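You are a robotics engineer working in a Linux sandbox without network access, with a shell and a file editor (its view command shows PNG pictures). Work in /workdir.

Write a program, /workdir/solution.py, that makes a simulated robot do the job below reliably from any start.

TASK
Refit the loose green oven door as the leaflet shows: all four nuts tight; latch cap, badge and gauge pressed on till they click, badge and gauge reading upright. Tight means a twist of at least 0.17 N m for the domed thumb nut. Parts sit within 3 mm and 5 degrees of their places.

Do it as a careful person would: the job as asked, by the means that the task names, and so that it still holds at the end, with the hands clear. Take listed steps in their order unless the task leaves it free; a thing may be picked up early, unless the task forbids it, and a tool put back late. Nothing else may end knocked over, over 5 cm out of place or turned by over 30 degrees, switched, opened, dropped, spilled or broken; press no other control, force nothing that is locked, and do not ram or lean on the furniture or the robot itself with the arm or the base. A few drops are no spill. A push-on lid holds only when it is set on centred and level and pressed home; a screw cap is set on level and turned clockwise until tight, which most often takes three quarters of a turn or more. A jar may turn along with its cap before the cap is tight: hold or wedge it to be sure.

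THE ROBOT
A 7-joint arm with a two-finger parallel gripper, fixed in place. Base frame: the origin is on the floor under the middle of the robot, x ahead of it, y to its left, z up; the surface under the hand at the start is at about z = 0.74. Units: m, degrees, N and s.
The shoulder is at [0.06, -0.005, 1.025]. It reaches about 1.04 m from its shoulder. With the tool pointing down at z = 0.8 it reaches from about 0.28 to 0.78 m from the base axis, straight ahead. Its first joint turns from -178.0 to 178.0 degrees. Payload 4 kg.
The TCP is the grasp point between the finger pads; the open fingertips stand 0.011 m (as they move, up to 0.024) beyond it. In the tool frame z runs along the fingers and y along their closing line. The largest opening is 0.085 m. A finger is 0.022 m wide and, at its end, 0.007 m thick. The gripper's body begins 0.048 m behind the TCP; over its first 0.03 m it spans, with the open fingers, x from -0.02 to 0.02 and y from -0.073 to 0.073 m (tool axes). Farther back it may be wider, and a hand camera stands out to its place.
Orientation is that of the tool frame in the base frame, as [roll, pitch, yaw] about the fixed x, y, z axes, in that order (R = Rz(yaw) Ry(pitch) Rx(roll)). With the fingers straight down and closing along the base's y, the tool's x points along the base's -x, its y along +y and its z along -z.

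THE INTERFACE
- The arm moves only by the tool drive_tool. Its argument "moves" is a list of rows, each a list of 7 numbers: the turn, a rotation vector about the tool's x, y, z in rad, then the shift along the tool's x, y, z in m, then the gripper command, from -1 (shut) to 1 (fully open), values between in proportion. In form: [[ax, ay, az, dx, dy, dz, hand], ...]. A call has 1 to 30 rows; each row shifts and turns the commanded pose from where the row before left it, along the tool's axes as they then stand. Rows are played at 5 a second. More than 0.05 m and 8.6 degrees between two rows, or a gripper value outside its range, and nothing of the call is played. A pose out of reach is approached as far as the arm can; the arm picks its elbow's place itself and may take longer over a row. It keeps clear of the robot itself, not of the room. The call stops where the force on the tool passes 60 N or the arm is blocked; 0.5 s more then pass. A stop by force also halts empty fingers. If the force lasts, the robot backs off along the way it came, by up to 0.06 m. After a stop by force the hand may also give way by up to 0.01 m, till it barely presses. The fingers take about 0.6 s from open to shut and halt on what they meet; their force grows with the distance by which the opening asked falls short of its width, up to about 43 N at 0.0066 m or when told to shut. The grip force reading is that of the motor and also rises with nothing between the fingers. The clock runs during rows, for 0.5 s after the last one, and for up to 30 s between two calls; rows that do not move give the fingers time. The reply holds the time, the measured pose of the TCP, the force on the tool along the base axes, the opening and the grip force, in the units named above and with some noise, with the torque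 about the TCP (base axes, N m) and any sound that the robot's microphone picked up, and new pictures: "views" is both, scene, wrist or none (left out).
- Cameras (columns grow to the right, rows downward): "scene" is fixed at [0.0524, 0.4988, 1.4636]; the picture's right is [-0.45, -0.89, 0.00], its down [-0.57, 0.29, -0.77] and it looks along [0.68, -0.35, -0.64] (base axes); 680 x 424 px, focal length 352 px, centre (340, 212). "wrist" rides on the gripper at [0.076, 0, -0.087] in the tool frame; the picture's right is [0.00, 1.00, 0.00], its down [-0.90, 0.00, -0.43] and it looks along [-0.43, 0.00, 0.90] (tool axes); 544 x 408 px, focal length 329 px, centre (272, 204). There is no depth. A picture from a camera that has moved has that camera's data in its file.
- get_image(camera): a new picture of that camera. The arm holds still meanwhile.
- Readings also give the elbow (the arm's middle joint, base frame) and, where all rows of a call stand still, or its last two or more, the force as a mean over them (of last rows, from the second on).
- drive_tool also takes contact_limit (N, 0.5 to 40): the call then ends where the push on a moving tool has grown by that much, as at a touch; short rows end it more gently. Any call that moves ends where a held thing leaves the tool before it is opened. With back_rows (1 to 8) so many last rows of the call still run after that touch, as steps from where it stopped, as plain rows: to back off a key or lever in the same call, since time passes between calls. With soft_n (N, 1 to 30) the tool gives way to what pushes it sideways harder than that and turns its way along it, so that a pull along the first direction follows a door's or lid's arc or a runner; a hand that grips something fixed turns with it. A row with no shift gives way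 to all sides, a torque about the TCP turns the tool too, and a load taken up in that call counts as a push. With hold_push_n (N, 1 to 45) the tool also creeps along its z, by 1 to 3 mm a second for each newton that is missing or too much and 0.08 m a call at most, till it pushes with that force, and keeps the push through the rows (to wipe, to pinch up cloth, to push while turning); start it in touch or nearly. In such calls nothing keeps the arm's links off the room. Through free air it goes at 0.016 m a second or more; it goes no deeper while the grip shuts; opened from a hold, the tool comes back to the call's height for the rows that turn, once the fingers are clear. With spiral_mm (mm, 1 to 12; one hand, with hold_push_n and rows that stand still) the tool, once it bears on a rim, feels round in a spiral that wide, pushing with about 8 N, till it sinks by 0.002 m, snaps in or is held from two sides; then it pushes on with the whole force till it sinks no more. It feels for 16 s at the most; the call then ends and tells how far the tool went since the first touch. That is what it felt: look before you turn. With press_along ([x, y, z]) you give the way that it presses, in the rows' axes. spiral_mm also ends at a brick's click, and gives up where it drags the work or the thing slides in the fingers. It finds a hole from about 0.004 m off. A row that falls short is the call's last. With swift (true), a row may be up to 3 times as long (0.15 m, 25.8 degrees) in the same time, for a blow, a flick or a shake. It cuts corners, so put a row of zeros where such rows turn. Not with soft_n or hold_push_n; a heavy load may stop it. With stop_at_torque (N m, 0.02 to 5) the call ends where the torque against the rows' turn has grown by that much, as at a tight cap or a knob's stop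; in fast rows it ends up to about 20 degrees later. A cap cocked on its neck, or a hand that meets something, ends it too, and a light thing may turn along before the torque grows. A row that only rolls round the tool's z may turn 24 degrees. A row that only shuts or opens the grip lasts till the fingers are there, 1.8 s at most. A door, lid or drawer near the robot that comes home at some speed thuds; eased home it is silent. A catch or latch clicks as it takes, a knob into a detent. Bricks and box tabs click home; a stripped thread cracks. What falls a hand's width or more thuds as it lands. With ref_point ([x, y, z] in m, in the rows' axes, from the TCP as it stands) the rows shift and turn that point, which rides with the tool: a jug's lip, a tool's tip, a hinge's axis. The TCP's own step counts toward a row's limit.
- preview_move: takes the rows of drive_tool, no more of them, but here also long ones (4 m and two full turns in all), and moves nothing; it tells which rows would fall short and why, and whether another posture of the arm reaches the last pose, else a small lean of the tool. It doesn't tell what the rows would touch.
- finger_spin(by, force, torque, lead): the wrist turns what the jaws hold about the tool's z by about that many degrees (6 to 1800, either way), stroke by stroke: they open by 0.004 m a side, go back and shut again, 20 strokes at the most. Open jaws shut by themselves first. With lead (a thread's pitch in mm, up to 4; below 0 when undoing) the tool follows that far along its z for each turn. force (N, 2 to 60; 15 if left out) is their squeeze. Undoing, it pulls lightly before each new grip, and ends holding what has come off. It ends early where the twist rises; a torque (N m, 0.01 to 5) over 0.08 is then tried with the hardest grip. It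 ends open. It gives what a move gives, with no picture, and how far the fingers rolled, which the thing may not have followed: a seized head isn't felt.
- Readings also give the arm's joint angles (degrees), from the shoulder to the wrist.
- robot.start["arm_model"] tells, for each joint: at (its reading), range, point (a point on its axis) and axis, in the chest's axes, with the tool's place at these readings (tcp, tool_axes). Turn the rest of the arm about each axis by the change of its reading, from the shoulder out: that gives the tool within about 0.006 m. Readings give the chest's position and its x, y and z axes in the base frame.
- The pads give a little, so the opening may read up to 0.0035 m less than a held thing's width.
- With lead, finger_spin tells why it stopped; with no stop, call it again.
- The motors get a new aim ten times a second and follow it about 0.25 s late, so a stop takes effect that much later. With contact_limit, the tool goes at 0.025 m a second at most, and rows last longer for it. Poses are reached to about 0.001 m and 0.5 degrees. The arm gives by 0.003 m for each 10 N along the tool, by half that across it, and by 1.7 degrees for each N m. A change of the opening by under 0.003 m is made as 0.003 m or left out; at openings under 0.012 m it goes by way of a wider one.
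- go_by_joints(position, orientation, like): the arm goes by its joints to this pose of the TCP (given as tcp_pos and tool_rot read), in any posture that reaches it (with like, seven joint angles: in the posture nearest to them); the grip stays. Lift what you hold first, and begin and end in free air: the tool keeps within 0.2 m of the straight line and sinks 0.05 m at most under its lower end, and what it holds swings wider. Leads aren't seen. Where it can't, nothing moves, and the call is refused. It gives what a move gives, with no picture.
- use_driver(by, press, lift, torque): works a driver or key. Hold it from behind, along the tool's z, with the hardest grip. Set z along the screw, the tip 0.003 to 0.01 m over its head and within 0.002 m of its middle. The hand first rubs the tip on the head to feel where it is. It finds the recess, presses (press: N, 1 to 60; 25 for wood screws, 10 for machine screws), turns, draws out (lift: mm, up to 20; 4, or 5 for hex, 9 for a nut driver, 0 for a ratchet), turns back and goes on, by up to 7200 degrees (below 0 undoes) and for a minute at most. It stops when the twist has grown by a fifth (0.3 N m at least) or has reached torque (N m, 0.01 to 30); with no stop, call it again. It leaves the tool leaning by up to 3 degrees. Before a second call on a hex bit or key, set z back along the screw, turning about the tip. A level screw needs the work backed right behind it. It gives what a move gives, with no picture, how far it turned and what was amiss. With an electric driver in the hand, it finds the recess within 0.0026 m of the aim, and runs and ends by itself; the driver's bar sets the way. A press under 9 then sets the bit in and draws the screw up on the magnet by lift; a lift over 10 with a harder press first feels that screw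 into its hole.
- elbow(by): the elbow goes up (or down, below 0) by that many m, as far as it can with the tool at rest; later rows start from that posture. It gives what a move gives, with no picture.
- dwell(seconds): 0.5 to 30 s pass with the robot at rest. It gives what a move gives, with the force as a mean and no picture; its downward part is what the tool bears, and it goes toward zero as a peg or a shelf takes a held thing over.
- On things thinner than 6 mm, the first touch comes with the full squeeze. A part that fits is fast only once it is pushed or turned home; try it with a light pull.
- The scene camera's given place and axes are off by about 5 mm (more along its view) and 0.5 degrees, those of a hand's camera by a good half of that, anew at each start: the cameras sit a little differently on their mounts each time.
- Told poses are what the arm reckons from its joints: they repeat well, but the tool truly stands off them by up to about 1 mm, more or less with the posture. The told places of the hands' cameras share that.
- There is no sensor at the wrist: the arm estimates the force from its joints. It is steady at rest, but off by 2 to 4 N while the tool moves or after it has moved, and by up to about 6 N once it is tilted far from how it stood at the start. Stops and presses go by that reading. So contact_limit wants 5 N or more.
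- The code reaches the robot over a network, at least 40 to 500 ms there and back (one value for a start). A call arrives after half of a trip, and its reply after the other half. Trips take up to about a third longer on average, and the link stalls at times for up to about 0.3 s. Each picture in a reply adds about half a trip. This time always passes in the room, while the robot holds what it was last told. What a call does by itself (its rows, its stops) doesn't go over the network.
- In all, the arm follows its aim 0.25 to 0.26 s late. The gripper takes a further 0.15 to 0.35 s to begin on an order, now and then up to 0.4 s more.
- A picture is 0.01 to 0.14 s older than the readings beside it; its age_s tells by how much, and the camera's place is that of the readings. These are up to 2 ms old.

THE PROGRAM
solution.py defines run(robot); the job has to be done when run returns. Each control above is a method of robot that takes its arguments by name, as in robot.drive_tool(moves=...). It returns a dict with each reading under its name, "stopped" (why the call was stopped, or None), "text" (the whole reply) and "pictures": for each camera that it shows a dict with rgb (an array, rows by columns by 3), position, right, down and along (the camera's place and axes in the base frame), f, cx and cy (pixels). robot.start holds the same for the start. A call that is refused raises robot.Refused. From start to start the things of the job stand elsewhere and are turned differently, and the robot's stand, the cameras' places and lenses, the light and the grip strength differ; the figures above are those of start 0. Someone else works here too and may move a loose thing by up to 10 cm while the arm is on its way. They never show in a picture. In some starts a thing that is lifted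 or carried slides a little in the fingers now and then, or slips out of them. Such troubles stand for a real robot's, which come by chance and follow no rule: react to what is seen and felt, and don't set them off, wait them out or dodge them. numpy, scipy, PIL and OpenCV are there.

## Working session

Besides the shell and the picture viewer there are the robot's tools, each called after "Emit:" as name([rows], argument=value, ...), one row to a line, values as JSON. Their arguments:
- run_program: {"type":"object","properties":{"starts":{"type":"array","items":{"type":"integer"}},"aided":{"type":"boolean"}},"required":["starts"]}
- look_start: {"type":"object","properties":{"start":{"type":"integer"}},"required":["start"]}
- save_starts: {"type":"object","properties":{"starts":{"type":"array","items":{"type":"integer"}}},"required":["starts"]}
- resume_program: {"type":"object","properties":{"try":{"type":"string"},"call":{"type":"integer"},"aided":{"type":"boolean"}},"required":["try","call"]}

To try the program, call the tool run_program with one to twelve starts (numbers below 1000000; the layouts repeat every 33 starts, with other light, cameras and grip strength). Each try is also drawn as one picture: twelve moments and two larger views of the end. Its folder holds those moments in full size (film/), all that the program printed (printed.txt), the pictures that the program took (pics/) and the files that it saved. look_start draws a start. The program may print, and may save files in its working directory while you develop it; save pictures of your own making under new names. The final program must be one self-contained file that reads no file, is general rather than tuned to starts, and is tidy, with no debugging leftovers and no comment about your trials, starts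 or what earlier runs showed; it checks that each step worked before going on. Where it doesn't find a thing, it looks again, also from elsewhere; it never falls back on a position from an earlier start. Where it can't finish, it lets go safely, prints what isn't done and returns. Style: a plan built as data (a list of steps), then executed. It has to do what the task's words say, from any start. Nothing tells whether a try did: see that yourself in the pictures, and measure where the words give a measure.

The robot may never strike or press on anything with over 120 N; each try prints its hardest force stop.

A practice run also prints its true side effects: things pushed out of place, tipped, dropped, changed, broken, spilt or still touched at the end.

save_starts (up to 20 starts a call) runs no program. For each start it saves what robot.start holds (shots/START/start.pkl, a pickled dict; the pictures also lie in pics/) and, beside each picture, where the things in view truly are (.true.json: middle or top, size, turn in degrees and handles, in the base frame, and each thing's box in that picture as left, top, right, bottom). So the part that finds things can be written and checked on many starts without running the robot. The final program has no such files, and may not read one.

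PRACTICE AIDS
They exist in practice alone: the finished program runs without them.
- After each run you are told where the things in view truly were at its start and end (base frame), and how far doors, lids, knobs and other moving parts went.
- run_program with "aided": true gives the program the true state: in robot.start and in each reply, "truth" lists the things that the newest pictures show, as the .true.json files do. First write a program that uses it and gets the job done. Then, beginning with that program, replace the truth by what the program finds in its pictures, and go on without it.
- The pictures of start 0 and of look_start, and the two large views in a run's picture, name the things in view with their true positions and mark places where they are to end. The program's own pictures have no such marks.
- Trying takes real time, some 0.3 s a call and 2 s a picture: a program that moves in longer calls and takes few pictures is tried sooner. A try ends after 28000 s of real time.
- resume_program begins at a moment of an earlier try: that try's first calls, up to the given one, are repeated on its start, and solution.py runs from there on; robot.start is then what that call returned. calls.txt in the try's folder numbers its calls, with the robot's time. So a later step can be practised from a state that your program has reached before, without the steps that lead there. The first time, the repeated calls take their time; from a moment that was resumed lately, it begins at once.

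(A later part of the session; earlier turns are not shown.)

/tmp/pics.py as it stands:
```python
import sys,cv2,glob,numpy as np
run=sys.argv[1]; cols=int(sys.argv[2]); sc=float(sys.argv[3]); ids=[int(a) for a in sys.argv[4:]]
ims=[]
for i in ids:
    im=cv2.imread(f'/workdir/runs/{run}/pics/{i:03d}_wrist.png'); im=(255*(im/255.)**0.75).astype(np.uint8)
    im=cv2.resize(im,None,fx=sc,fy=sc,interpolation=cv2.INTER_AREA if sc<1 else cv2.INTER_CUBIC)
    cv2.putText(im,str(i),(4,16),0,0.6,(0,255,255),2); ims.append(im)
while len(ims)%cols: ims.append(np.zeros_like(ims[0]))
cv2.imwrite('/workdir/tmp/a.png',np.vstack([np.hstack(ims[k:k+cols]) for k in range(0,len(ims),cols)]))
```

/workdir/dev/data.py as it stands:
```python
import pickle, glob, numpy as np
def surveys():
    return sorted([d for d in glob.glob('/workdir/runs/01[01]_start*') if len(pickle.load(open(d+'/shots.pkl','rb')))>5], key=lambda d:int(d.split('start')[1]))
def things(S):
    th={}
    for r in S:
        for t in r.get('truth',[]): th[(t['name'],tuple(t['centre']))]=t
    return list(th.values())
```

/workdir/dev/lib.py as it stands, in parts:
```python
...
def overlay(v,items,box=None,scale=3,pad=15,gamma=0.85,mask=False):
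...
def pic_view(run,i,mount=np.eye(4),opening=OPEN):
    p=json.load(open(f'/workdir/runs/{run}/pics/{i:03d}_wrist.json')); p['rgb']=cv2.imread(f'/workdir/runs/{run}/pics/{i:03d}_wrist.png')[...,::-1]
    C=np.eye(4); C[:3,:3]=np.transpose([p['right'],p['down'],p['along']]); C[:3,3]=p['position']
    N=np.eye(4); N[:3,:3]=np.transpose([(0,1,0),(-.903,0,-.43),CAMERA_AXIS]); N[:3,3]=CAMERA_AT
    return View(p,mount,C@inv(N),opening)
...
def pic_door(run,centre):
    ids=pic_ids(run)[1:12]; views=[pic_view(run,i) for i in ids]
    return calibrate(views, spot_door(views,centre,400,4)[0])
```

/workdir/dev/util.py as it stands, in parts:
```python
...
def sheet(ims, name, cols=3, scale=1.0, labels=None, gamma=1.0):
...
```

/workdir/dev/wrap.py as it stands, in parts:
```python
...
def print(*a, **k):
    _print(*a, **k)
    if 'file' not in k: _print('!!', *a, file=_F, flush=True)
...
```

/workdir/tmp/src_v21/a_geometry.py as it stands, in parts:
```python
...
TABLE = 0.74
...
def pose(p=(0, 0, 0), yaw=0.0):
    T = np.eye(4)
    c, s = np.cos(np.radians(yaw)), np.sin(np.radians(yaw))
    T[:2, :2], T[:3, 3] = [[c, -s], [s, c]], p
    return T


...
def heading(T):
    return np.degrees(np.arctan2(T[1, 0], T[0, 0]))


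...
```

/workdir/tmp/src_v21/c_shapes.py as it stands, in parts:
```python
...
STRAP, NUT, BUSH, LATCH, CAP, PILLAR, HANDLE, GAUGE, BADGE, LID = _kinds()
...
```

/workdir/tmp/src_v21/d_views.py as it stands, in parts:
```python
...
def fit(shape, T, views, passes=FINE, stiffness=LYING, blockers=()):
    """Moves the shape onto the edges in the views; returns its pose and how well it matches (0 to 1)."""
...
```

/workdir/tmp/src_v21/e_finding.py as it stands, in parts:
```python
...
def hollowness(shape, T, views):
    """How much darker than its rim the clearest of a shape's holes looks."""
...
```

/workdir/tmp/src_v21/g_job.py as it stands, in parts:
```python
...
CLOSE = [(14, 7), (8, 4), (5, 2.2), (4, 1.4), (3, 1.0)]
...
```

Emit:
run_program(starts=[1012,1013,1014,1015,1016,1017,1018,1019,1020,1021,1022,1023], aided=false)

```text
start 1012: the program ran to its end; ended at 1621 s after 357 calls; force stops 0; side effects: none; picture: runs/038_start1012/film.png
truly, at the start (base frame, m): hinge strap middle [0.604, -0.235, 0.751], turned 0.0 degrees; hinge strap middle [0.586, -0.295, 0.751], turned 177.0 degrees; handle pillar middle [0.259, 0.148, 0.753], turned 157.0 degrees; handle pillar middle [0.314, 0.38, 0.753], turned -148.0 degrees; handle bar middle [0.473, 0.275, 0.745], turned -2.0 degrees; latch bush middle [0.438, 0.451, 0.744], turned -106.0 degrees; latch bar middle [0.541, 0.365, 0.757], turned -128.0 degrees; domed thumb nut middle [0.258, -0.03, 0.749], turned -15.0 degrees; domed thumb nut middle [0.393, -0.256, 0.749], turned -156.0 degrees; domed thumb nut middle [0.496, -0.245, 0.749], turned 175.0 degrees; domed thumb nut middle [0.321, -0.35, 0.749], turned -136.0 degrees; latch cap middle [0.673, 0.402, 0.747], turned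 147.0 degrees; name badge middle [0.307, 0.285, 0.745], turned -131.0 degrees; heat gauge middle [0.438, 0.375, 0.749], turned 169.0 degrees; loose oven door middle [0.425, 0.02, 0.78], turned -90.0 degrees; leaflet middle [0.701, 0.021, 0.873], turned -90.0 degrees
truly, at the end (base frame, m): hinge strap middle [0.351, -0.134, 0.785], turned -90.0 degrees; hinge strap middle [0.5, -0.133, 0.785], turned -90.0 degrees; handle pillar middle [0.45, 0.191, 0.787], turned -178.0 degrees; handle pillar middle [0.45, 0.092, 0.787], turned 165.0 degrees; handle bar middle [0.451, 0.142, 0.805], turned -90.0 degrees; latch bar middle [0.366, 0.169, 0.799], turned -90.0 degrees; domed thumb nut middle [0.45, 0.092, 0.82], turned 79.0 degrees; domed thumb nut middle [0.5, -0.115, 0.795], turned -89.0 degrees; domed thumb nut middle [0.35, -0.115, 0.795], turned 141.0 degrees; domed thumb nut middle [0.45, 0.192, 0.82], turned 11.0 degrees; latch cap middle [0.365, 0.115, 0.798], turned 120.0 degrees; name badge middle [0.34, -0.005, 0.779], turned -90.0 degrees; heat gauge middle [0.495, -0.005, 0.783], turned -89.0 degrees; loose oven door middle [0.425, 0.02, 0.78], turned -90.0 degrees; leaflet middle [0.701, 0.021, 0.873], turned -90.0 degrees
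lower hinge strap: the arm was stopped on its way: stopped in row 4: the held thing left the tool; the commanded pose is now the measured one
handle bar: the arm was stopped on its way: stopped in row 7: the held thing left the tool; the commanded pose is now the measured one
The door is refitted.

start 1013: the program ran to its end; ended at 1764 s after 416 calls; force stops 0; side effects: none; picture: runs/038_start1013/film.png
truly, at the start (base frame, m): hinge strap middle [0.594, 0.063, 0.751], turned -43.0 degrees; hinge strap middle [0.748, 0.171, 0.751], turned -138.0 degrees; handle pillar middle [0.194, 0.548, 0.753], turned -67.0 degrees; handle pillar middle [0.228, 0.405, 0.753], turned 92.0 degrees; handle bar middle [0.14, 0.584, 0.745], turned 23.0 degrees; latch bush middle [0.318, 0.304, 0.744], turned -147.0 degrees; latch bar middle [0.299, 0.649, 0.757], turned 57.0 degrees; domed thumb nut middle [0.365, 0.268, 0.749], turned 101.0 degrees; domed thumb nut middle [0.583, 0.195, 0.749], turned -49.0 degrees; domed thumb nut middle [0.687, 0.315, 0.749], turned 144.0 degrees; domed thumb nut middle [0.751, 0.391, 0.749], turned -61.0 degrees; latch cap middle [0.269, 0.379, 0.747], turned 41.0 degrees; name badge middle [0.307, 0.787, 0.745], turned 44.0 degrees; heat gauge middle [0.224, 0.672, 0.749], turned -78.0 degrees; loose oven door middle [0.463, 0.421, 0.78], turned -45.0 degrees
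truly, at the end (base frame, m): hinge strap middle [0.52, 0.259, 0.785], turned -45.0 degrees; hinge strap middle [0.625, 0.365, 0.785], turned -45.0 degrees; handle pillar middle [0.43, 0.49, 0.787], turned -90.0 degrees; handle pillar middle [0.36, 0.56, 0.787], turned 96.0 degrees; handle bar middle [0.394, 0.525, 0.805], turned -45.0 degrees; latch bush middle [0.354, 0.446, 0.778], turned -135.0 degrees; latch bar middle [0.317, 0.483, 0.799], turned -45.0 degrees; domed thumb nut middle [0.612, 0.379, 0.795], turned 143.0 degrees; domed thumb nut middle [0.359, 0.56, 0.82], turned 115.0 degrees; domed thumb nut middle [0.43, 0.49, 0.82], turned -88.0 degrees; domed thumb nut middle [0.506, 0.273, 0.795], turned -124.0 degrees; latch cap middle [0.354, 0.446, 0.798], turned -18.0 degrees; name badge middle [0.421, 0.343, 0.779], turned -45.0 degrees; heat gauge middle [0.53, 0.453, 0.783], turned -45.0 degrees; loose oven door middle [0.463, 0.421, 0.78], turned -45.0 degrees; leaflet middle [0.627, 0.623, 0.873], turned -44.0 degrees
inner nut on the handle: the arm was stopped on its way: stopped in row 4: the held thing left the tool; the commanded pose is now the measured one
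The door is refitted.

start 1014: the program ran to its end; ended at 1500 s after 299 calls; force stops 0; side effects: none; picture: runs/038_start1014/film.png
truly, at the start (base frame, m): hinge strap middle [0.551, -0.27, 0.751], turned 95.0 degrees; hinge strap middle [0.405, -0.325, 0.751], turned -180.0 degrees; handle pillar middle [0.412, 0.445, 0.753], turned -107.0 degrees; handle pillar middle [0.597, 0.423, 0.753], turned -80.0 degrees; handle bar middle [0.351, 0.399, 0.745], turned -94.0 degrees; latch bush middle [0.308, 0.294, 0.744], turned 176.0 degrees; latch bar middle [0.623, 0.293, 0.757], turned -16.0 degrees; domed thumb nut middle [0.493, -0.224, 0.749], turned -114.0 degrees; domed thumb nut middle [0.344, -0.263, 0.749], turned 161.0 degrees; domed thumb nut middle [0.3, -0.187, 0.749], turned 25.0 degrees; domed thumb nut middle [0.288, -0.055, 0.749], turned 151.0 degrees; latch cap middle [0.303, 0.1, 0.747], turned 12.0 degrees; name badge middle [0.429, 0.277, 0.745], turned -178.0 degrees; heat gauge middle [0.495, 0.358, 0.749], turned -168.0 degrees; loose oven door middle [0.475, 0.02, 0.78], turned -90.0 degrees
truly, at the end (base frame, m): hinge strap middle [0.401, -0.134, 0.785], turned -90.0 degrees; hinge strap middle [0.55, -0.133, 0.785], turned -89.0 degrees; handle pillar middle [0.5, 0.092, 0.787], turned -140.0 degrees; handle bar middle [0.501, 0.142, 0.805], turned -90.0 degrees; latch bar middle [0.416, 0.168, 0.799], turned -90.0 degrees; domed thumb nut middle [0.55, -0.115, 0.795], turned -123.0 degrees; domed thumb nut middle [0.4, -0.115, 0.795], turned 85.0 degrees; domed thumb nut middle [0.5, 0.092, 0.82], turned 49.0 degrees; domed thumb nut middle [0.5, 0.192, 0.82], turned 82.0 degrees; latch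 cap middle [0.415, 0.115, 0.798], turned -76.0 degrees; name badge middle [0.39, -0.005, 0.779], turned -90.0 degrees; heat gauge middle [0.545, -0.005, 0.783], turned -90.0 degrees; loose oven door middle [0.475, 0.02, 0.78], turned -90.0 degrees; leaflet middle [0.725, 0.032, 0.873], turned -89.0 degrees
The door is refitted.

start 1015: the program ran to its end; ended at 1458 s after 302 calls; force stops 0; side effects: none; picture: runs/038_start1015/film.png
truly, at the start (base frame, m): hinge strap middle [0.654, 0.254, 0.751], turned 38.0 degrees; hinge strap middle [0.75, 0.246, 0.751], turned 35.0 degrees; handle pillar middle [0.166, 0.41, 0.753], turned 99.0 degrees; handle pillar middle [0.273, 0.294, 0.753], turned 62.0 degrees; handle bar middle [0.402, 0.693, 0.745], turned -141.0 degrees; latch bush middle [0.092, 0.462, 0.744], turned 71.0 degrees; latch bar middle [0.241, 0.625, 0.757], turned 58.0 degrees; domed thumb nut middle [0.37, 0.198, 0.749], turned -6.0 degrees; domed thumb nut middle [0.634, 0.093, 0.749], turned -3.0 degrees; domed thumb nut middle [0.617, 0.037, 0.749], turned -123.0 degrees; domed thumb nut middle [0.529, 0.081, 0.749], turned 163.0 degrees; latch cap middle [0.03, 0.553, 0.747], turned -112.0 degrees; name badge middle [0.326, 0.81, 0.745], turned -57.0 degrees; heat gauge middle [0.149, 0.619, 0.749], turned -48.0 degrees; model hotplate lid middle [0.665, 0.014, 0.746], turned -43.0 degrees; model worktop middle [0.681, -0.08, 0.744], turned -42.0 degrees
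truly, at the end (base frame, m): hinge strap middle [0.484, 0.223, 0.785], turned -45.0 degrees; hinge strap middle [0.589, 0.33, 0.785], turned -45.0 degrees; handle pillar middle [0.323, 0.525, 0.787], turned 118.0 degrees; handle pillar middle [0.395, 0.454, 0.787], turned 55.0 degrees; handle bar middle [0.359, 0.489, 0.805], turned -45.0 degrees; latch bush middle [0.318, 0.411, 0.778], turned 39.0 degrees; latch bar middle [0.28, 0.448, 0.799], turned -45.0 degrees; domed thumb nut middle [0.395, 0.454, 0.82], turned 32.0 degrees; domed thumb nut middle [0.576, 0.343, 0.795], turned 91.0 degrees; domed thumb nut middle [0.47, 0.237, 0.795], turned -22.0 degrees; domed thumb nut middle [0.324, 0.525, 0.82], turned -73.0 degrees; latch cap middle [0.318, 0.41, 0.798], turned 127.0 degrees; name badge middle [0.386, 0.308, 0.779], turned -45.0 degrees; heat gauge middle [0.495, 0.417, 0.783], turned -45.0 degrees; loose oven door middle [0.428, 0.385, 0.78], turned -45.0 degrees; leaflet middle [0.634, 0.547, 0.873], turned -44.0 degrees
The door is refitted.

start 1016: the program ran to its end; ended at 1471 s after 283 calls; force stops 0; side effects: none; picture: runs/038_start1016/film.png
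truly, at the start (base frame, m): hinge strap middle [0.632, -0.349, 0.751], turned -120.0 degrees; hinge strap middle [0.424, -0.396, 0.751], turned -174.0 degrees; handle pillar middle [0.299, 0.251, 0.753], turned 15.0 degrees; handle pillar middle [0.381, 0.337, 0.753], turned 119.0 degrees; handle bar middle [0.329, 0.201, 0.745], turned 179.0 degrees; latch bush middle [0.352, 0.251, 0.744], turned 96.0 degrees; latch bar middle [0.557, 0.25, 0.757], turned -27.0 degrees; domed thumb nut middle [0.444, -0.313, 0.749], turned -2.0 degrees; domed thumb nut middle [0.312, -0.205, 0.749], turned -92.0 degrees; domed thumb nut middle [0.306, -0.306, 0.749], turned 165.0 degrees; domed thumb nut middle [0.288, -0.018, 0.749], turned -26.0 degrees; latch cap middle [0.443, 0.352, 0.747], turned -77.0 degrees; name badge middle [0.666, 0.33, 0.745], turned -76.0 degrees; heat gauge middle [0.511, 0.334, 0.749], turned 0.0 degrees
truly, at the end (base frame, m): hinge strap middle [0.4, -0.183, 0.785], turned -90.0 degrees; hinge strap middle [0.55, -0.183, 0.785], turned -90.0 degrees; handle pillar middle [0.501, 0.042, 0.787], turned -39.0 degrees; handle pillar middle [0.501, 0.142, 0.787], turned 91.0 degrees; handle bar middle [0.5, 0.092, 0.805], turned 90.0 degrees; latch bar middle [0.416, 0.118, 0.799], turned -90.0 degrees; domed thumb nut middle [0.5, 0.142, 0.82], turned -44.0 degrees; domed thumb nut middle [0.5, 0.042, 0.82], turned -6.0 degrees; domed thumb nut middle [0.4, -0.165, 0.795], turned -95.0 degrees; domed thumb nut middle [0.55, -0.165, 0.795], turned 40.0 degrees; latch cap middle [0.415, 0.065, 0.798], turned 174.0 degrees; name badge middle [0.39, -0.055, 0.779], turned -90.0 degrees; heat gauge middle [0.545, -0.055, 0.783], turned -90.0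 degrees; loose oven door middle [0.475, -0.03, 0.78], turned -90.0 degrees; leaflet middle [0.736, -0.013, 0.873], turned -91.0 degrees
The door is refitted.

start 1017: the program ran to its end; ended at 1640 s after 361 calls; force stops 0; side effects: none; picture: runs/038_start1017/film.png
truly, at the start (base frame, m): hinge strap middle [0.692, 0.364, 0.751], turned -128.0 degrees; hinge strap middle [0.727, 0.293, 0.751], turned 39.0 degrees; handle pillar middle [0.079, 0.472, 0.753], turned -107.0 degrees; handle pillar middle [0.177, 0.544, 0.753], turned 41.0 degrees; handle bar middle [0.265, 0.63, 0.745], turned 33.0 degrees; latch bush middle [0.144, 0.409, 0.744], turned -123.0 degrees; latch bar middle [0.178, 0.668, 0.757], turned 26.0 degrees; domed thumb nut middle [0.274, 0.279, 0.749], turned -176.0 degrees; domed thumb nut middle [0.503, 0.197, 0.749], turned 137.0 degrees; domed thumb nut middle [0.636, 0.19, 0.749], turned 166.0 degrees; domed thumb nut middle [0.698, 0.156, 0.749], turned -5.0 degrees; latch cap middle [0.197, 0.348, 0.747], turned 59.0 degrees; name badge middle [0.249, 0.821, 0.745], turned 46.0 degrees; heat gauge middle [0.101, 0.556, 0.749], turned -145.0 degrees; model hotplate lid middle [0.629, 0.049, 0.746], turned -43.0 degrees; model worktop middle [0.646, -0.045, 0.744], turned -42.0 degrees
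truly, at the end (base frame, m): hinge strap middle [0.448, 0.259, 0.785], turned -45.0 degrees; hinge strap middle [0.554, 0.366, 0.785], turned -45.0 degrees; handle pillar middle [0.289, 0.56, 0.787], turned -124.0 degrees; handle pillar middle [0.359, 0.49, 0.787], turned -36.0 degrees; handle bar middle [0.325, 0.524, 0.805], turned -45.0 degrees; latch bush middle [0.283, 0.446, 0.778], turned -119.0 degrees; latch bar middle [0.245, 0.482, 0.799], turned -45.0 degrees; domed thumb nut middle [0.289, 0.56, 0.82], turned 104.0 degrees; domed thumb nut middle [0.359, 0.489, 0.82], turned 143.0 degrees; domed thumb nut middle [0.435, 0.272, 0.795], turned 96.0 degrees; domed thumb nut middle [0.541, 0.378, 0.795], turned -158.0 degrees; latch cap middle [0.283, 0.446, 0.798], turned 136.0 degrees; name badge middle [0.35, 0.343, 0.779], turned -45.0 degrees; heat gauge middle [0.46, 0.453, 0.783], turned -45.0 degrees; loose oven door middle [0.393, 0.421, 0.78], turned -45.0 degrees; leaflet middle [0.54, 0.648, 0.873], turned -43.0 degrees
latch bar: the arm was stopped on its way: stopped in row 4: the held thing left the tool; the commanded pose is now the measured one
The door is refitted.

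start 1018: the program ran to its end; ended at 1450 s after 298 calls; force stops 0; side effects: none; picture: runs/038_start1018/film.png
truly, at the start (base frame, m): hinge strap middle [0.509, 0.252, 0.751], turned 45.0 degrees; hinge strap middle [0.685, 0.331, 0.751], turned 178.0 degrees; handle pillar middle [0.134, 0.738, 0.753], turned 166.0 degrees; handle pillar middle [-0.015, 0.524, 0.753], turned 111.0 degrees; handle bar middle [0.078, 0.406, 0.745], turned 135.0 degrees; latch bush middle [0.143, 0.578, 0.744], turned 153.0 degrees; latch bar middle [0.058, 0.656, 0.757], turned 131.0 degrees; domed thumb nut middle [0.321, 0.175, 0.749], turned -60.0 degrees; domed thumb nut middle [0.6, 0.219, 0.749], turned -97.0 degrees; domed thumb nut middle [0.454, 0.091, 0.749], turned 141.0 degrees; domed thumb nut middle [0.382, 0.145, 0.749], turned 159.0 degrees; latch cap middle [0.209, 0.75, 0.747], turned -87.0 degrees; name badge middle [0.093, 0.693, 0.745], turned -53.0 degrees; heat gauge middle [0.028, 0.592, 0.749], turned 29.0 degrees; loose oven door middle [0.322, 0.421, 0.78], turned -45.0 degrees; leaflet middle [0.465, 0.657, 0.873], turned -47.0 degrees
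truly, at the end (base frame, m): hinge strap middle [0.378, 0.259, 0.785], turned -45.0 degrees; hinge strap middle [0.484, 0.366, 0.785], turned -45.0 degrees; handle pillar middle [0.289, 0.49, 0.787], turned 69.0 degrees; handle bar middle [0.254, 0.524, 0.805], turned -45.0 degrees; latch bar middle [0.175, 0.483, 0.799], turned -45.0 degrees; domed thumb nut middle [0.218, 0.56, 0.82], turned 3.0 degrees; domed thumb nut middle [0.364, 0.272, 0.795], turned -126.0 degrees; domed thumb nut middle [0.47, 0.378, 0.795], turned -117.0 degrees; domed thumb nut middle [0.289, 0.49, 0.82], turned 153.0 degrees; latch cap middle [0.212, 0.446, 0.798], turned -132.0 degrees; name badge middle [0.28, 0.343, 0.779], turned -45.0 degrees; heat gauge middle [0.389, 0.453, 0.783], turned -45.0 degrees; loose oven door middle [0.322, 0.421, 0.78], turned -45.0 degrees; leaflet middle [0.465, 0.657, 0.873], turned -47.0 degrees
The door is refitted.

start 1019: the program ran to its end; ended at 1445 s after 302 calls; force stops 0; side effects: none; picture: runs/038_start1019/film.png
truly, at the start (base frame, m): hinge strap middle [0.666, 0.265, 0.751], turned 46.0 degrees; hinge strap middle [0.64, 0.163, 0.751], turned 43.0 degrees; handle pillar middle [0.081, 0.62, 0.753], turned -144.0 degrees; handle pillar middle [0.163, 0.692, 0.753], turned -118.0 degrees; handle bar middle [0.173, 0.538, 0.745], turned 120.0 degrees; latch bush middle [0.129, 0.367, 0.744], turned 132.0 degrees; latch bar middle [0.215, 0.602, 0.757], turned 138.0 degrees; domed thumb nut middle [0.683, 0.123, 0.749], turned -154.0 degrees; domed thumb nut middle [0.363, 0.1, 0.749], turned 11.0 degrees; domed thumb nut middle [0.481, 0.092, 0.749], turned -27.0 degrees; domed thumb nut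 middle [0.517, 0.151, 0.749], turned -13.0 degrees; latch cap middle [0.163, 0.438, 0.747], turned 152.0 degrees; name badge middle [0.285, 0.72, 0.745], turned -100.0 degrees; heat gauge middle [0.033, 0.523, 0.749], turned -87.0 degrees
truly, at the end (base frame, m): hinge strap middle [0.449, 0.188, 0.785], turned -45.0 degrees; hinge strap middle [0.555, 0.295, 0.785], turned -45.0 degrees; handle pillar middle [0.36, 0.419, 0.787], turned -139.0 degrees; handle bar middle [0.325, 0.454, 0.805], turned -46.0 degrees; latch bar middle [0.246, 0.413, 0.799], turned -45.0 degrees; domed thumb nut middle [0.541, 0.308, 0.795], turned 163.0 degrees; domed thumb nut middle [0.289, 0.489, 0.82], turned -42.0 degrees; domed thumb nut middle [0.435, 0.202, 0.795], turned -60.0 degrees; domed thumb nut middle [0.359, 0.419, 0.82], turned 125.0 degrees; latch cap middle [0.283, 0.375, 0.798], turned -45.0 degrees; name badge middle [0.35, 0.272, 0.779], turned -45.0 degrees; heat gauge middle [0.46, 0.382, 0.783], turned -46.0 degrees; loose oven door middle [0.393, 0.35, 0.78], turned -45.0 degrees; leaflet middle [0.55, 0.561, 0.873], turned -43.0 degrees
The door is refitted.

start 1020: the program ran to its end; ended at 1427 s after 319 calls; force stops 0; side effects: none; picture: runs/038_start1020/film.png
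truly, at the start (base frame, m): hinge strap middle [0.489, -0.281, 0.751], turned -8.0 degrees; hinge strap middle [0.491, -0.35, 0.751], turned -6.0 degrees; handle pillar middle [0.242, 0.289, 0.753], turned -8.0 degrees; handle pillar middle [0.637, 0.198, 0.753], turned -137.0 degrees; handle bar middle [0.496, 0.195, 0.745], turned 3.0 degrees; latch bush middle [0.286, 0.283, 0.744], turned -80.0 degrees; latch bar middle [0.502, 0.307, 0.757], turned -20.0 degrees; domed thumb nut middle [0.32, -0.345, 0.749], turned 74.0 degrees; domed thumb nut middle [0.391, -0.407, 0.749], turned -128.0 degrees; domed thumb nut middle [0.252, -0.114, 0.749], turned 131.0 degrees; domed thumb nut middle [0.322, -0.27, 0.749], turned 69.0 degrees; latch cap middle [0.696, 0.263, 0.747], turned -177.0 degrees; name badge middle [0.37, 0.246, 0.745], turned -116.0 degrees; heat gauge middle [0.439, 0.397, 0.749], turned 106.0 degrees; loose oven door middle [0.425, -0.03, 0.78], turned -90.0 degrees; leaflet middle [0.679, -0.074, 0.873], turned -90.0 degrees
truly, at the end (base frame, m): hinge strap middle [0.35, -0.184, 0.785], turned -90.0 degrees; hinge strap middle [0.501, -0.184, 0.785], turned -90.0 degrees; handle pillar middle [0.451, 0.042, 0.787], turned -62.0 degrees; handle pillar middle [0.45, 0.143, 0.787], turned 136.0 degrees; handle bar middle [0.45, 0.091, 0.805], turned -90.0 degrees; latch bar middle [0.365, 0.118, 0.799], turned -90.0 degrees; domed thumb nut middle [0.35, -0.165, 0.795], turned 0.0 degrees; domed thumb nut middle [0.45, 0.142, 0.82], turned 7.0 degrees; domed thumb nut middle [0.5, -0.165, 0.795], turned -174.0 degrees; domed thumb nut middle [0.45, 0.042, 0.82], turned -87.0 degrees; latch cap middle [0.365, 0.065, 0.798], turned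 134.0 degrees; name badge middle [0.34, -0.055, 0.779], turned -90.0 degrees; heat gauge middle [0.495, -0.055, 0.783], turned -90.0 degrees; loose oven door middle [0.425, -0.03, 0.78], turned -90.0 degrees; leaflet middle [0.679, -0.074, 0.873], turned -90.0 degrees
The door is refitted.

start 1021: the program ran to its end; ended at 1474 s after 324 calls; force stops 0; side effects: none; picture: runs/038_start1021/film.png
truly, at the start (base frame, m): hinge strap middle [0.542, -0.31, 0.751], turned 5.0 degrees; hinge strap middle [0.51, -0.428, 0.751], turned -94.0 degrees; handle pillar middle [0.291, -0.044, 0.753], turned -99.0 degrees; handle pillar middle [0.424, 0.268, 0.753], turned 173.0 degrees; handle bar middle [0.343, 0.21, 0.745], turned -3.0 degrees; latch bush middle [0.436, 0.328, 0.744], turned -9.0 degrees; latch bar middle [0.318, 0.327, 0.757], turned 86.0 degrees; domed thumb nut middle [0.641, -0.408, 0.749], turned -71.0 degrees; domed thumb nut middle [0.39, -0.266, 0.749], turned 50.0 degrees; domed thumb nut middle [0.292, -0.096, 0.749], turned 71.0 degrees; domed thumb nut middle [0.409, -0.32, 0.749], turned 126.0 degrees; latch cap middle [0.301, 0.143, 0.747], turned -33.0 degrees; name badge middle [0.548, 0.204, 0.745], turned -171.0 degrees; heat gauge middle [0.519, 0.28, 0.749], turned -168.0 degrees; loose oven door middle [0.475, -0.03, 0.78], turned -90.0 degrees; leaflet middle [0.74, -0.03, 0.873], turned -88.0 degrees
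truly, at the end (base frame, m): hinge strap middle [0.55, -0.184, 0.785], turned -90.0 degrees; hinge strap middle [0.4, -0.184, 0.785], turned -90.0 degrees; handle pillar middle [0.5, 0.042, 0.787], turned -54.0 degrees; handle bar middle [0.5, 0.093, 0.805], turned -90.0 degrees; latch bar middle [0.416, 0.119, 0.799], turned -90.0 degrees; domed thumb nut middle [0.4, -0.165, 0.795], turned -87.0 degrees; domed thumb nut middle [0.5, 0.042, 0.82], turned 44.0 degrees; domed thumb nut middle [0.55, -0.165, 0.795], turned -135.0 degrees; latch cap middle [0.415, 0.065, 0.798], turned -140.0 degrees; name badge middle [0.39, -0.055, 0.779], turned -90.0 degrees; heat gauge middle [0.545, -0.055, 0.783], turned -90.0 degrees; loose oven door middle [0.475, -0.03, 0.78], turned -90.0 degrees; leaflet middle [0.74, -0.03, 0.873], turned -88.0 degrees
The door is refitted.

start 1022: the program ran to its end; ended at 1477 s after 339 calls; force stops 0; side effects: none; picture: runs/038_start1022/film.png
truly, at the start (base frame, m): hinge strap middle [0.554, 0.362, 0.751], turned 47.0 degrees; hinge strap middle [0.697, 0.435, 0.751], turned -8.0 degrees; handle pillar middle [0.242, 0.299, 0.753], turned 66.0 degrees; handle pillar middle [0.046, 0.617, 0.753], turned -75.0 degrees; handle bar middle [0.183, 0.698, 0.745], turned -152.0 degrees; latch bush middle [0.058, 0.674, 0.744], turned 84.0 degrees; latch bar middle [0.113, 0.475, 0.757], turned 136.0 degrees; domed thumb nut middle [0.284, 0.273, 0.749], turned 30.0 degrees; domed thumb nut middle [0.517, 0.227, 0.749], turned -59.0 degrees; domed thumb nut middle [0.354, 0.21, 0.749], turned 155.0 degrees; domed thumb nut middle [0.59, 0.313, 0.749], turned -145.0 degrees; latch cap middle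 [-0.02, 0.733, 0.747], turned -178.0 degrees; name badge middle [0.109, 0.813, 0.745], turned -4.0 degrees; heat gauge middle [-0.068, 0.617, 0.749], turned 80.0 degrees; loose oven door middle [0.322, 0.491, 0.78], turned -45.0 degrees
truly, at the end (base frame, m): hinge strap middle [0.378, 0.329, 0.785], turned -45.0 degrees; hinge strap middle [0.485, 0.436, 0.785], turned -45.0 degrees; handle pillar middle [0.29, 0.56, 0.787], turned -97.0 degrees; handle bar middle [0.255, 0.595, 0.805], turned -45.0 degrees; latch bar middle [0.175, 0.554, 0.799], turned -45.0 degrees; domed thumb nut middle [0.219, 0.631, 0.82], turned 103.0 degrees; domed thumb nut middle [0.471, 0.449, 0.795], turned 34.0 degrees; domed thumb nut middle [0.289, 0.56, 0.82], turned 93.0 degrees; domed thumb nut middle [0.365, 0.343, 0.795], turned 126.0 degrees; latch cap middle [0.213, 0.516, 0.798], turned -177.0 degrees; name badge middle [0.28, 0.414, 0.779], turned -45.0 degrees; heat gauge middle [0.39, 0.523, 0.783], turned -45.0 degrees; loose oven door middle [0.323, 0.491, 0.78], turned -45.0 degrees; leaflet middle [0.495, 0.69, 0.873], turned -44.0 degrees
The door is refitted.

start 1023: the program ran to its end; ended at 1588 s after 357 calls; force stops 0; side effects: none; picture: runs/038_start1023/film.png
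truly, at the start (base frame, m): hinge strap middle [0.69, -0.23, 0.751], turned -5.0 degrees; hinge strap middle [0.635, -0.298, 0.751], turned 180.0 degrees; handle pillar middle [0.664, 0.422, 0.753], turned -58.0 degrees; handle pillar middle [0.6, 0.249, 0.753], turned 4.0 degrees; handle bar middle [0.719, 0.275, 0.745], turned -10.0 degrees; latch bush middle [0.459, 0.195, 0.744], turned -121.0 degrees; latch bar middle [0.675, 0.342, 0.757], turned 13.0 degrees; domed thumb nut middle [0.524, -0.233, 0.749], turned -4.0 degrees; domed thumb nut middle [0.674, -0.375, 0.749], turned -114.0 degrees; domed thumb nut middle [0.455, -0.078, 0.749], turned -13.0 degrees; domed thumb nut middle [0.448, -0.277, 0.749], turned 170.0 degrees; latch cap middle [0.608, 0.447, 0.747], turned 7.0 degrees; name badge middle [0.473, 0.401, 0.745], turned -76.0 degrees; heat gauge middle [0.427, 0.276, 0.749], turned -66.0 degrees
truly, at the end (base frame, m): hinge strap middle [0.551, -0.134, 0.785], turned -90.0 degrees; hinge strap middle [0.7, -0.134, 0.785], turned -90.0 degrees; handle pillar middle [0.651, 0.192, 0.787], turned -81.0 degrees; handle pillar middle [0.65, 0.092, 0.787], turned -46.0 degrees; handle bar middle [0.651, 0.142, 0.805], turned -90.0 degrees; latch bar middle [0.566, 0.168, 0.799], turned -90.0 degrees; domed thumb nut middle [0.65, 0.092, 0.82], turned 173.0 degrees; domed thumb nut middle [0.55, -0.115, 0.795], turned -109.0 degrees; domed thumb nut middle [0.7, -0.115, 0.795], turned -109.0 degrees; domed thumb nut middle [0.65, 0.192, 0.82], turned -87.0 degrees; latch cap middle [0.565, 0.115, 0.798], turned -96.0 degrees; name badge middle [0.54, -0.005, 0.779], turned -90.0 degrees; heat gauge middle [0.695, -0.005, 0.783], turned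 -90.0 degrees; loose oven door middle [0.625, 0.02, 0.78], turned -90.0 degrees; leaflet middle [0.884, -0.057, 0.873], turned -89.0 degrees
latch bar: the arm was stopped on its way: stopped in row 4: the held thing left the tool; the commanded pose is now the measured one
inner pillar: the arm was stopped on its way: stopped in row 5: the held thing left the tool; the commanded pose is now the measured one
The door is refitted.
```

```bash
cd /workdir/runs; ls 038_start1016 038_start1016/film; head -3 038_start1016/calls.txt; grep -n finger_spin 038_start1016/calls.txt | head -12 | cut -c1-260; cp /workdir/solution.py /workdir/tmp/solution_038.py
```

```text
038_start1016:
calls.txt
film
film.png
pics
printed.txt
solution.py

038_start1016/film:
00_0s.png
01_26s.png
02_87s.png
03_113s.png
04_148s.png
05_261s.png
06_365s.png
07_606s.png
08_747s.png
09_945s.png
10_1350s.png
11_1471s.png
1 7.8 s go_by_joints
2 9.7 s drive_tool
3 13.0 s drive_tool
61:61 188.4 s finger_spin
62:62 209.6 s finger_spin
63:63 239.8 s finger_spin
64:64 261.0 s finger_spin
65:65 291.5 s finger_spin
66:66 313.1 s finger_spin
67:67 343.4 s finger_spin
68:68 364.9 s finger_spin
69:69 386.1 s finger_spin
90:90 450.4 s finger_spin
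91:91 471.5 s finger_spin
92:92 502.8 s finger_spin
```

View /workdir/runs/038_start1016/film.png

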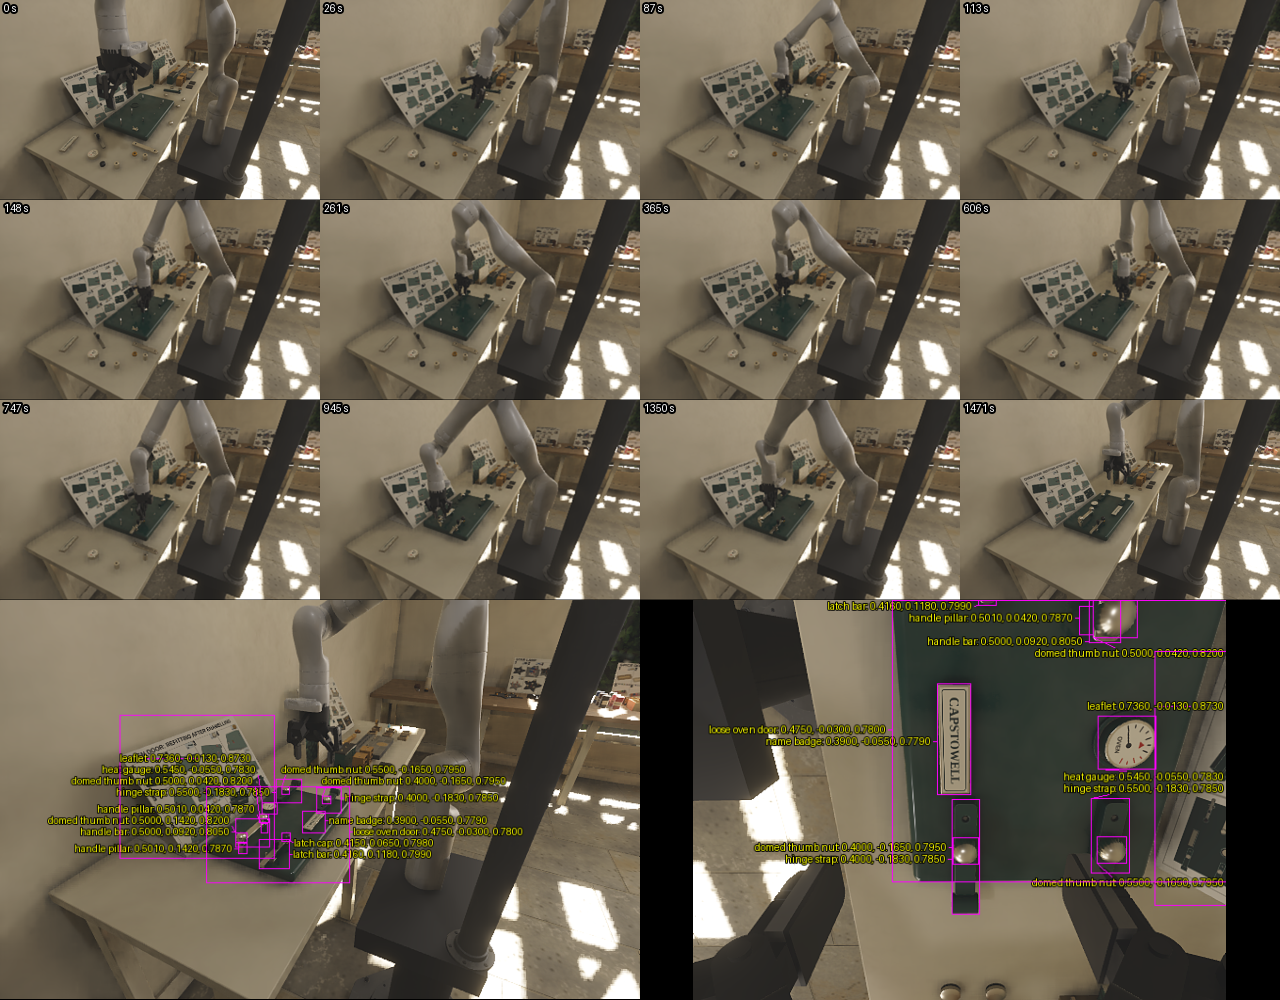

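View /workdir/runs/038_start1021/film.png

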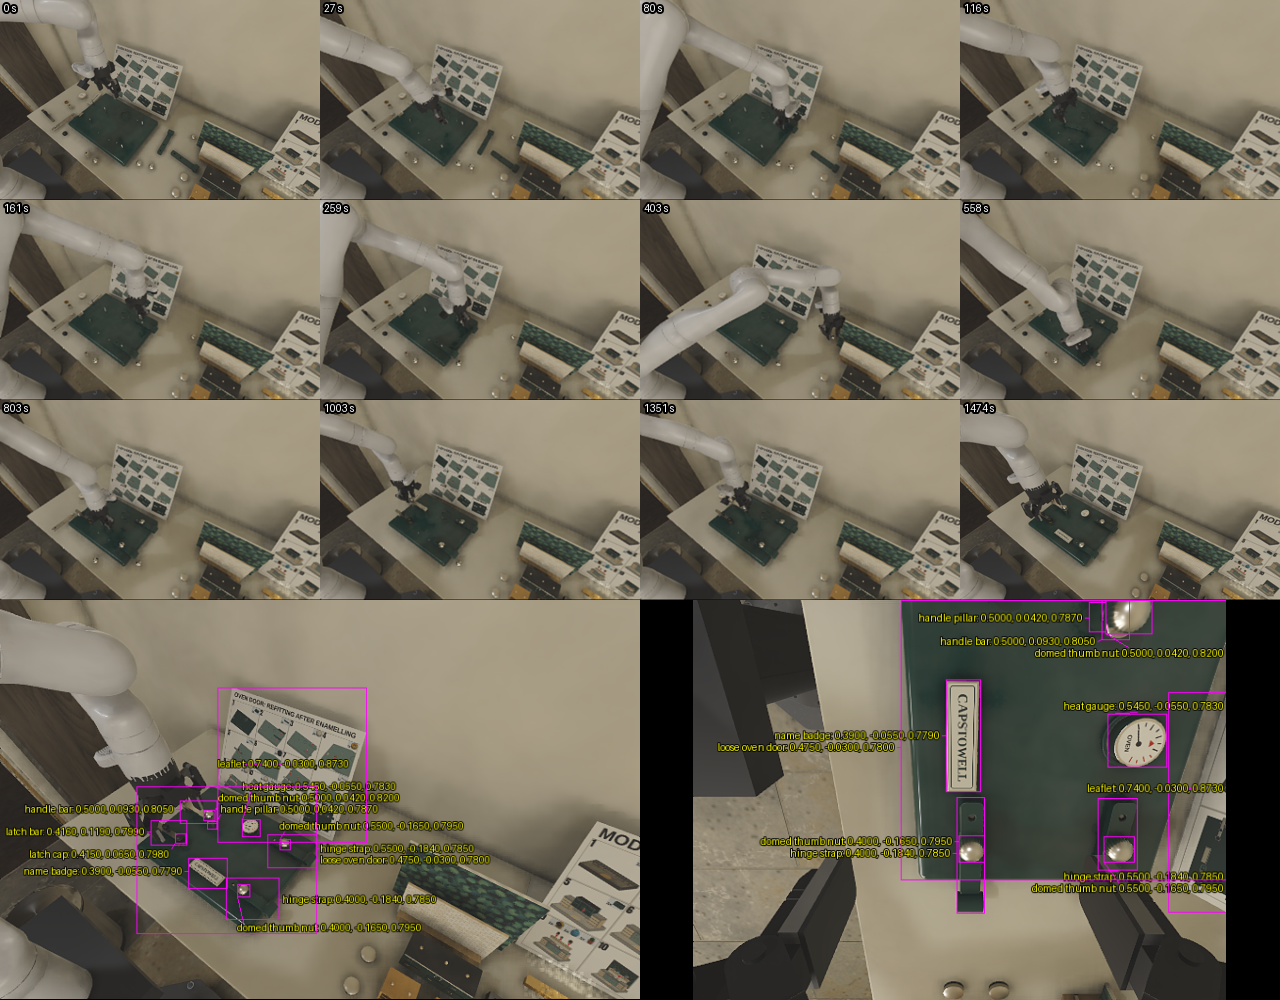

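```bash
cd /workdir/runs; for r in 038_start1016 038_start1021; do ls $r/pics/*_wrist.png | sed 's/.*\///; s/_wrist.png//' | tr '\n' ' '; echo; done; for r in 038_*; do echo -n "$r "; awk '/finger_spin/{c++; f=1; next} f{printf "%d ", c; c=0; f=0}' $r/calls.txt; echo; done
```

```text
000 003 004 006 007 010 011 013 014 017 020 021 022 024 029 037 039 040 046 052 053 055 075 076 106 107 115 116 141 143 147 153 154 155 159 164 166 167 174 175 188 189 193 198 199 201 205 210 211 212 216 222 223 224 231 232 256 257 274 297 298 302 314 315 316 320 330 
000 003 004 005 008 010 012 013 015 017 020 021 023 025 030 037 039 042 053 055 060 067 068 069 078 080 110 112 130 131 156 157 161 166 168 169 173 178 179 180 188 189 200 201 206 211 212 213 222 223 228 233 234 235 239 244 245 246 263 264 288 289 306 329 330 334 344 355 356 357 361 372 
038_start1012 9 9 9 9 
038_start1013 8 9 9 9 
038_start1014 8 8 9 9 
038_start1015 9 9 9 9 
038_start1016 9 8 9 9 
038_start1017 9 9 9 9 
038_start1018 9 9 9 9 
038_start1019 9 9 9 9 
038_start1020 9 9 9 9 
038_start1021 9 9 9 9 
038_start1022 9 9 9 9 
038_start1023 9 9 9 9 
```

```bash
cd /workdir; python /tmp/pics.py 038_start1016 3 1 222 223 224 231 232 256; cp tmp/a.png tmp/b.png; python /tmp/pics.py 038_start1021 3 1 288 289 306 329 330 356
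```

```text
(no output)
```

View /workdir/tmp/b.png

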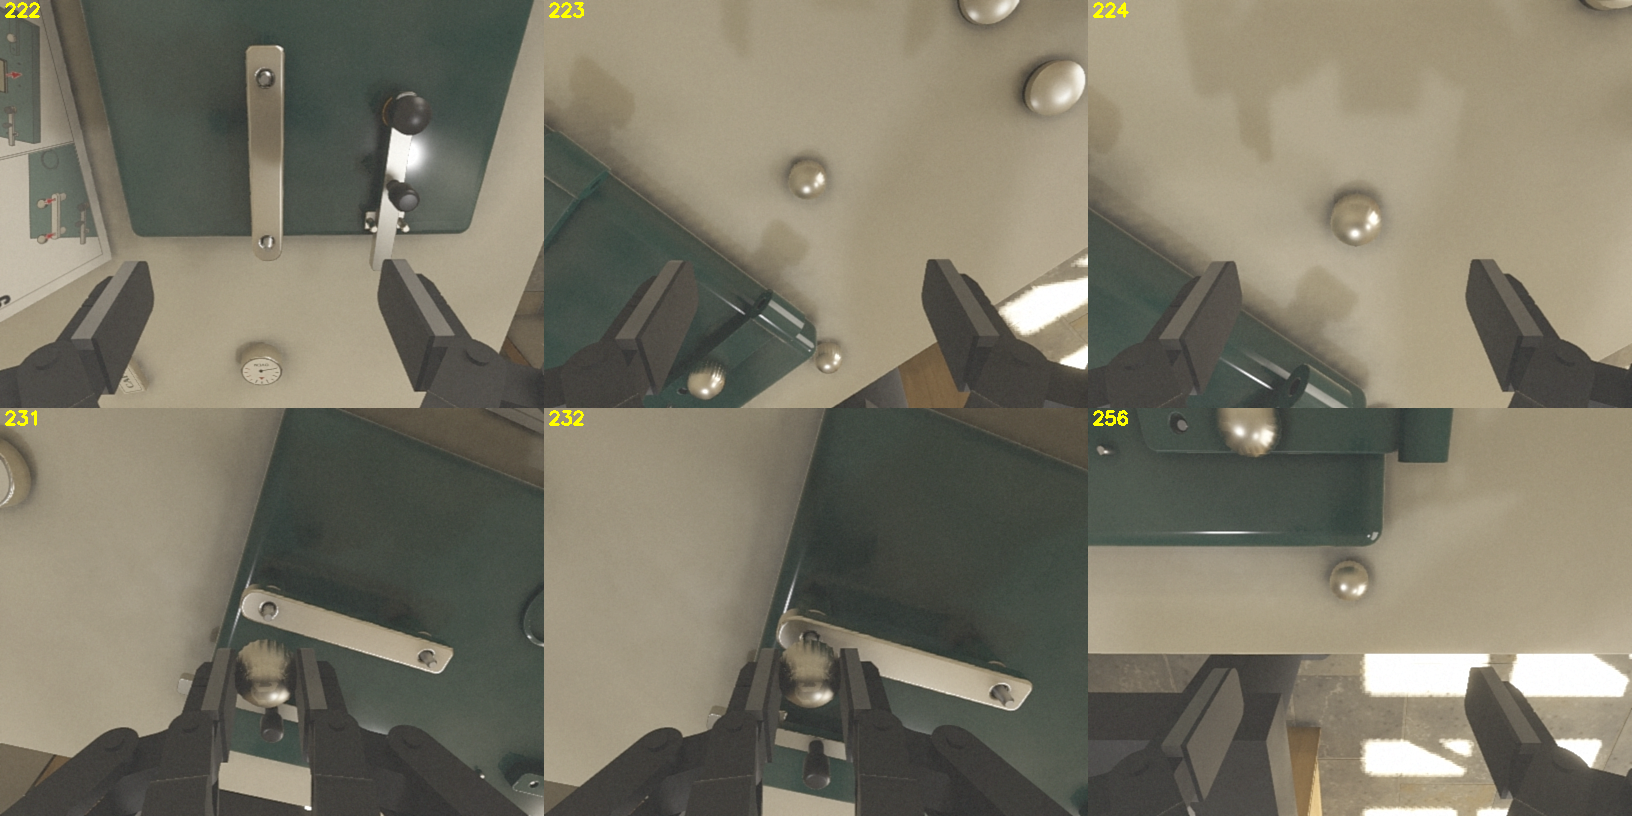

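View /workdir/tmp/a.png

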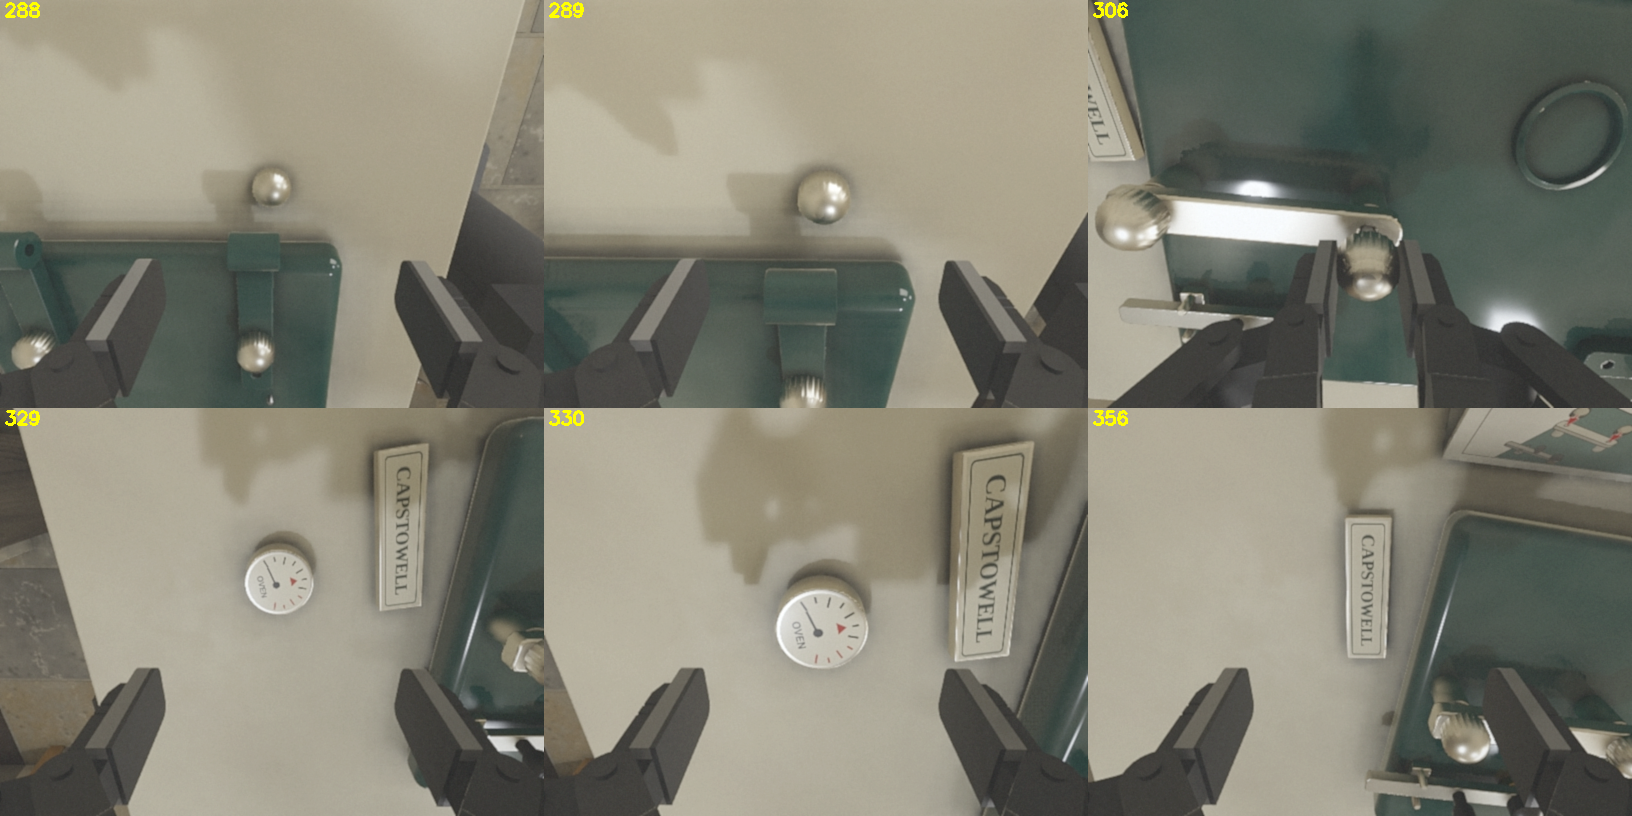

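```bash
cd /workdir/dev; cat > /tmp/r.py <<'E'
import sys; sys.path.insert(0,'/workdir/dev')
from lib import *
run='038_start1016'
door,mount,m=pic_door(run,(.475,-.03,.74)); print(m,door[:3,3],heading(door))
T0=pose((.329,.201,TABLE),179); ims=[]
for i in (211,212):
    v=pic_view(run,i,mount)
    for yaw in (0,180):
        T,s=fit(HANDLE.shape,T0@pose(yaw=yaw),[v],CLOSE)
        print(i,yaw,round(s,3),round(hollowness(HANDLE.shape,T,[v]),3),T[:2,3].round(4),round(heading(T),1))
        ims.append(overlay(v,[(HANDLE.shape,T)],scale=3))
sheet(ims)
E
python /tmp/r.py; sed -n 1,40p util.py; cp ../tmp/a.png ../tmp/b.png;  python /tmp/pics.py 038_start1016 3 1 211 212 216
```

```text
0.5057463381292442 [ 0.47441945 -0.03081485  0.74      ] -90.00965516566129
211 0 0.635 0.98 [0.3282 0.1996] 179.5
211 180 0.618 0.972 [0.3304 0.1995] -0.6
212 0 0.546 0.741 [0.3273 0.2   ] 179.6
212 180 0.549 0.796 [0.3302 0.1999] -0.6
import pickle, numpy as np, cv2, glob
def load(p):
    return pickle.load(open(glob.glob(f'/workdir/runs/{p}*/shots.pkl')[0],'rb'))
def sheet(ims, name, cols=3, scale=1.0, labels=None, gamma=1.0):
    out=[]
    for i,im in enumerate(ims):
        im=np.ascontiguousarray(im[...,::-1]) if im.ndim==3 else cv2.cvtColor(im,cv2.COLOR_GRAY2BGR)
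        if gamma!=1: im=(255*(im/255.)**gamma).astype(np.uint8)
        if scale!=1: im=cv2.resize(im,None,fx=scale,fy=scale,interpolation=cv2.INTER_CUBIC if scale>1 else cv2.INTER_AREA)
        cv2.putText(im,str(labels[i] if labels is not None else i),(3,14),0,0.5,(0,255,255),1)
        out.append(im)
    h=max(i.shape[0] for i in out); w=max(i.shape[1] for i in out)
    out=[cv2.copyMakeBorder(i,0,h-i.shape[0],0,w-i.shape[1],0) for i in out]
    while len(out)%cols: out.append(np.zeros_like(out[0]))
    cv2.imwrite(f'/workdir/tmp/{name}.png',np.vstack([np.hstack(out[i:i+cols]) for i in range(0,len(out),cols)]))Traceback (most recent call last):
  File "/tmp/r.py", line 12, in <module>
    sheet(ims)
    ~~~~~^^^^^
TypeError: sheet() missing 1 required positional argument: 'name'
```

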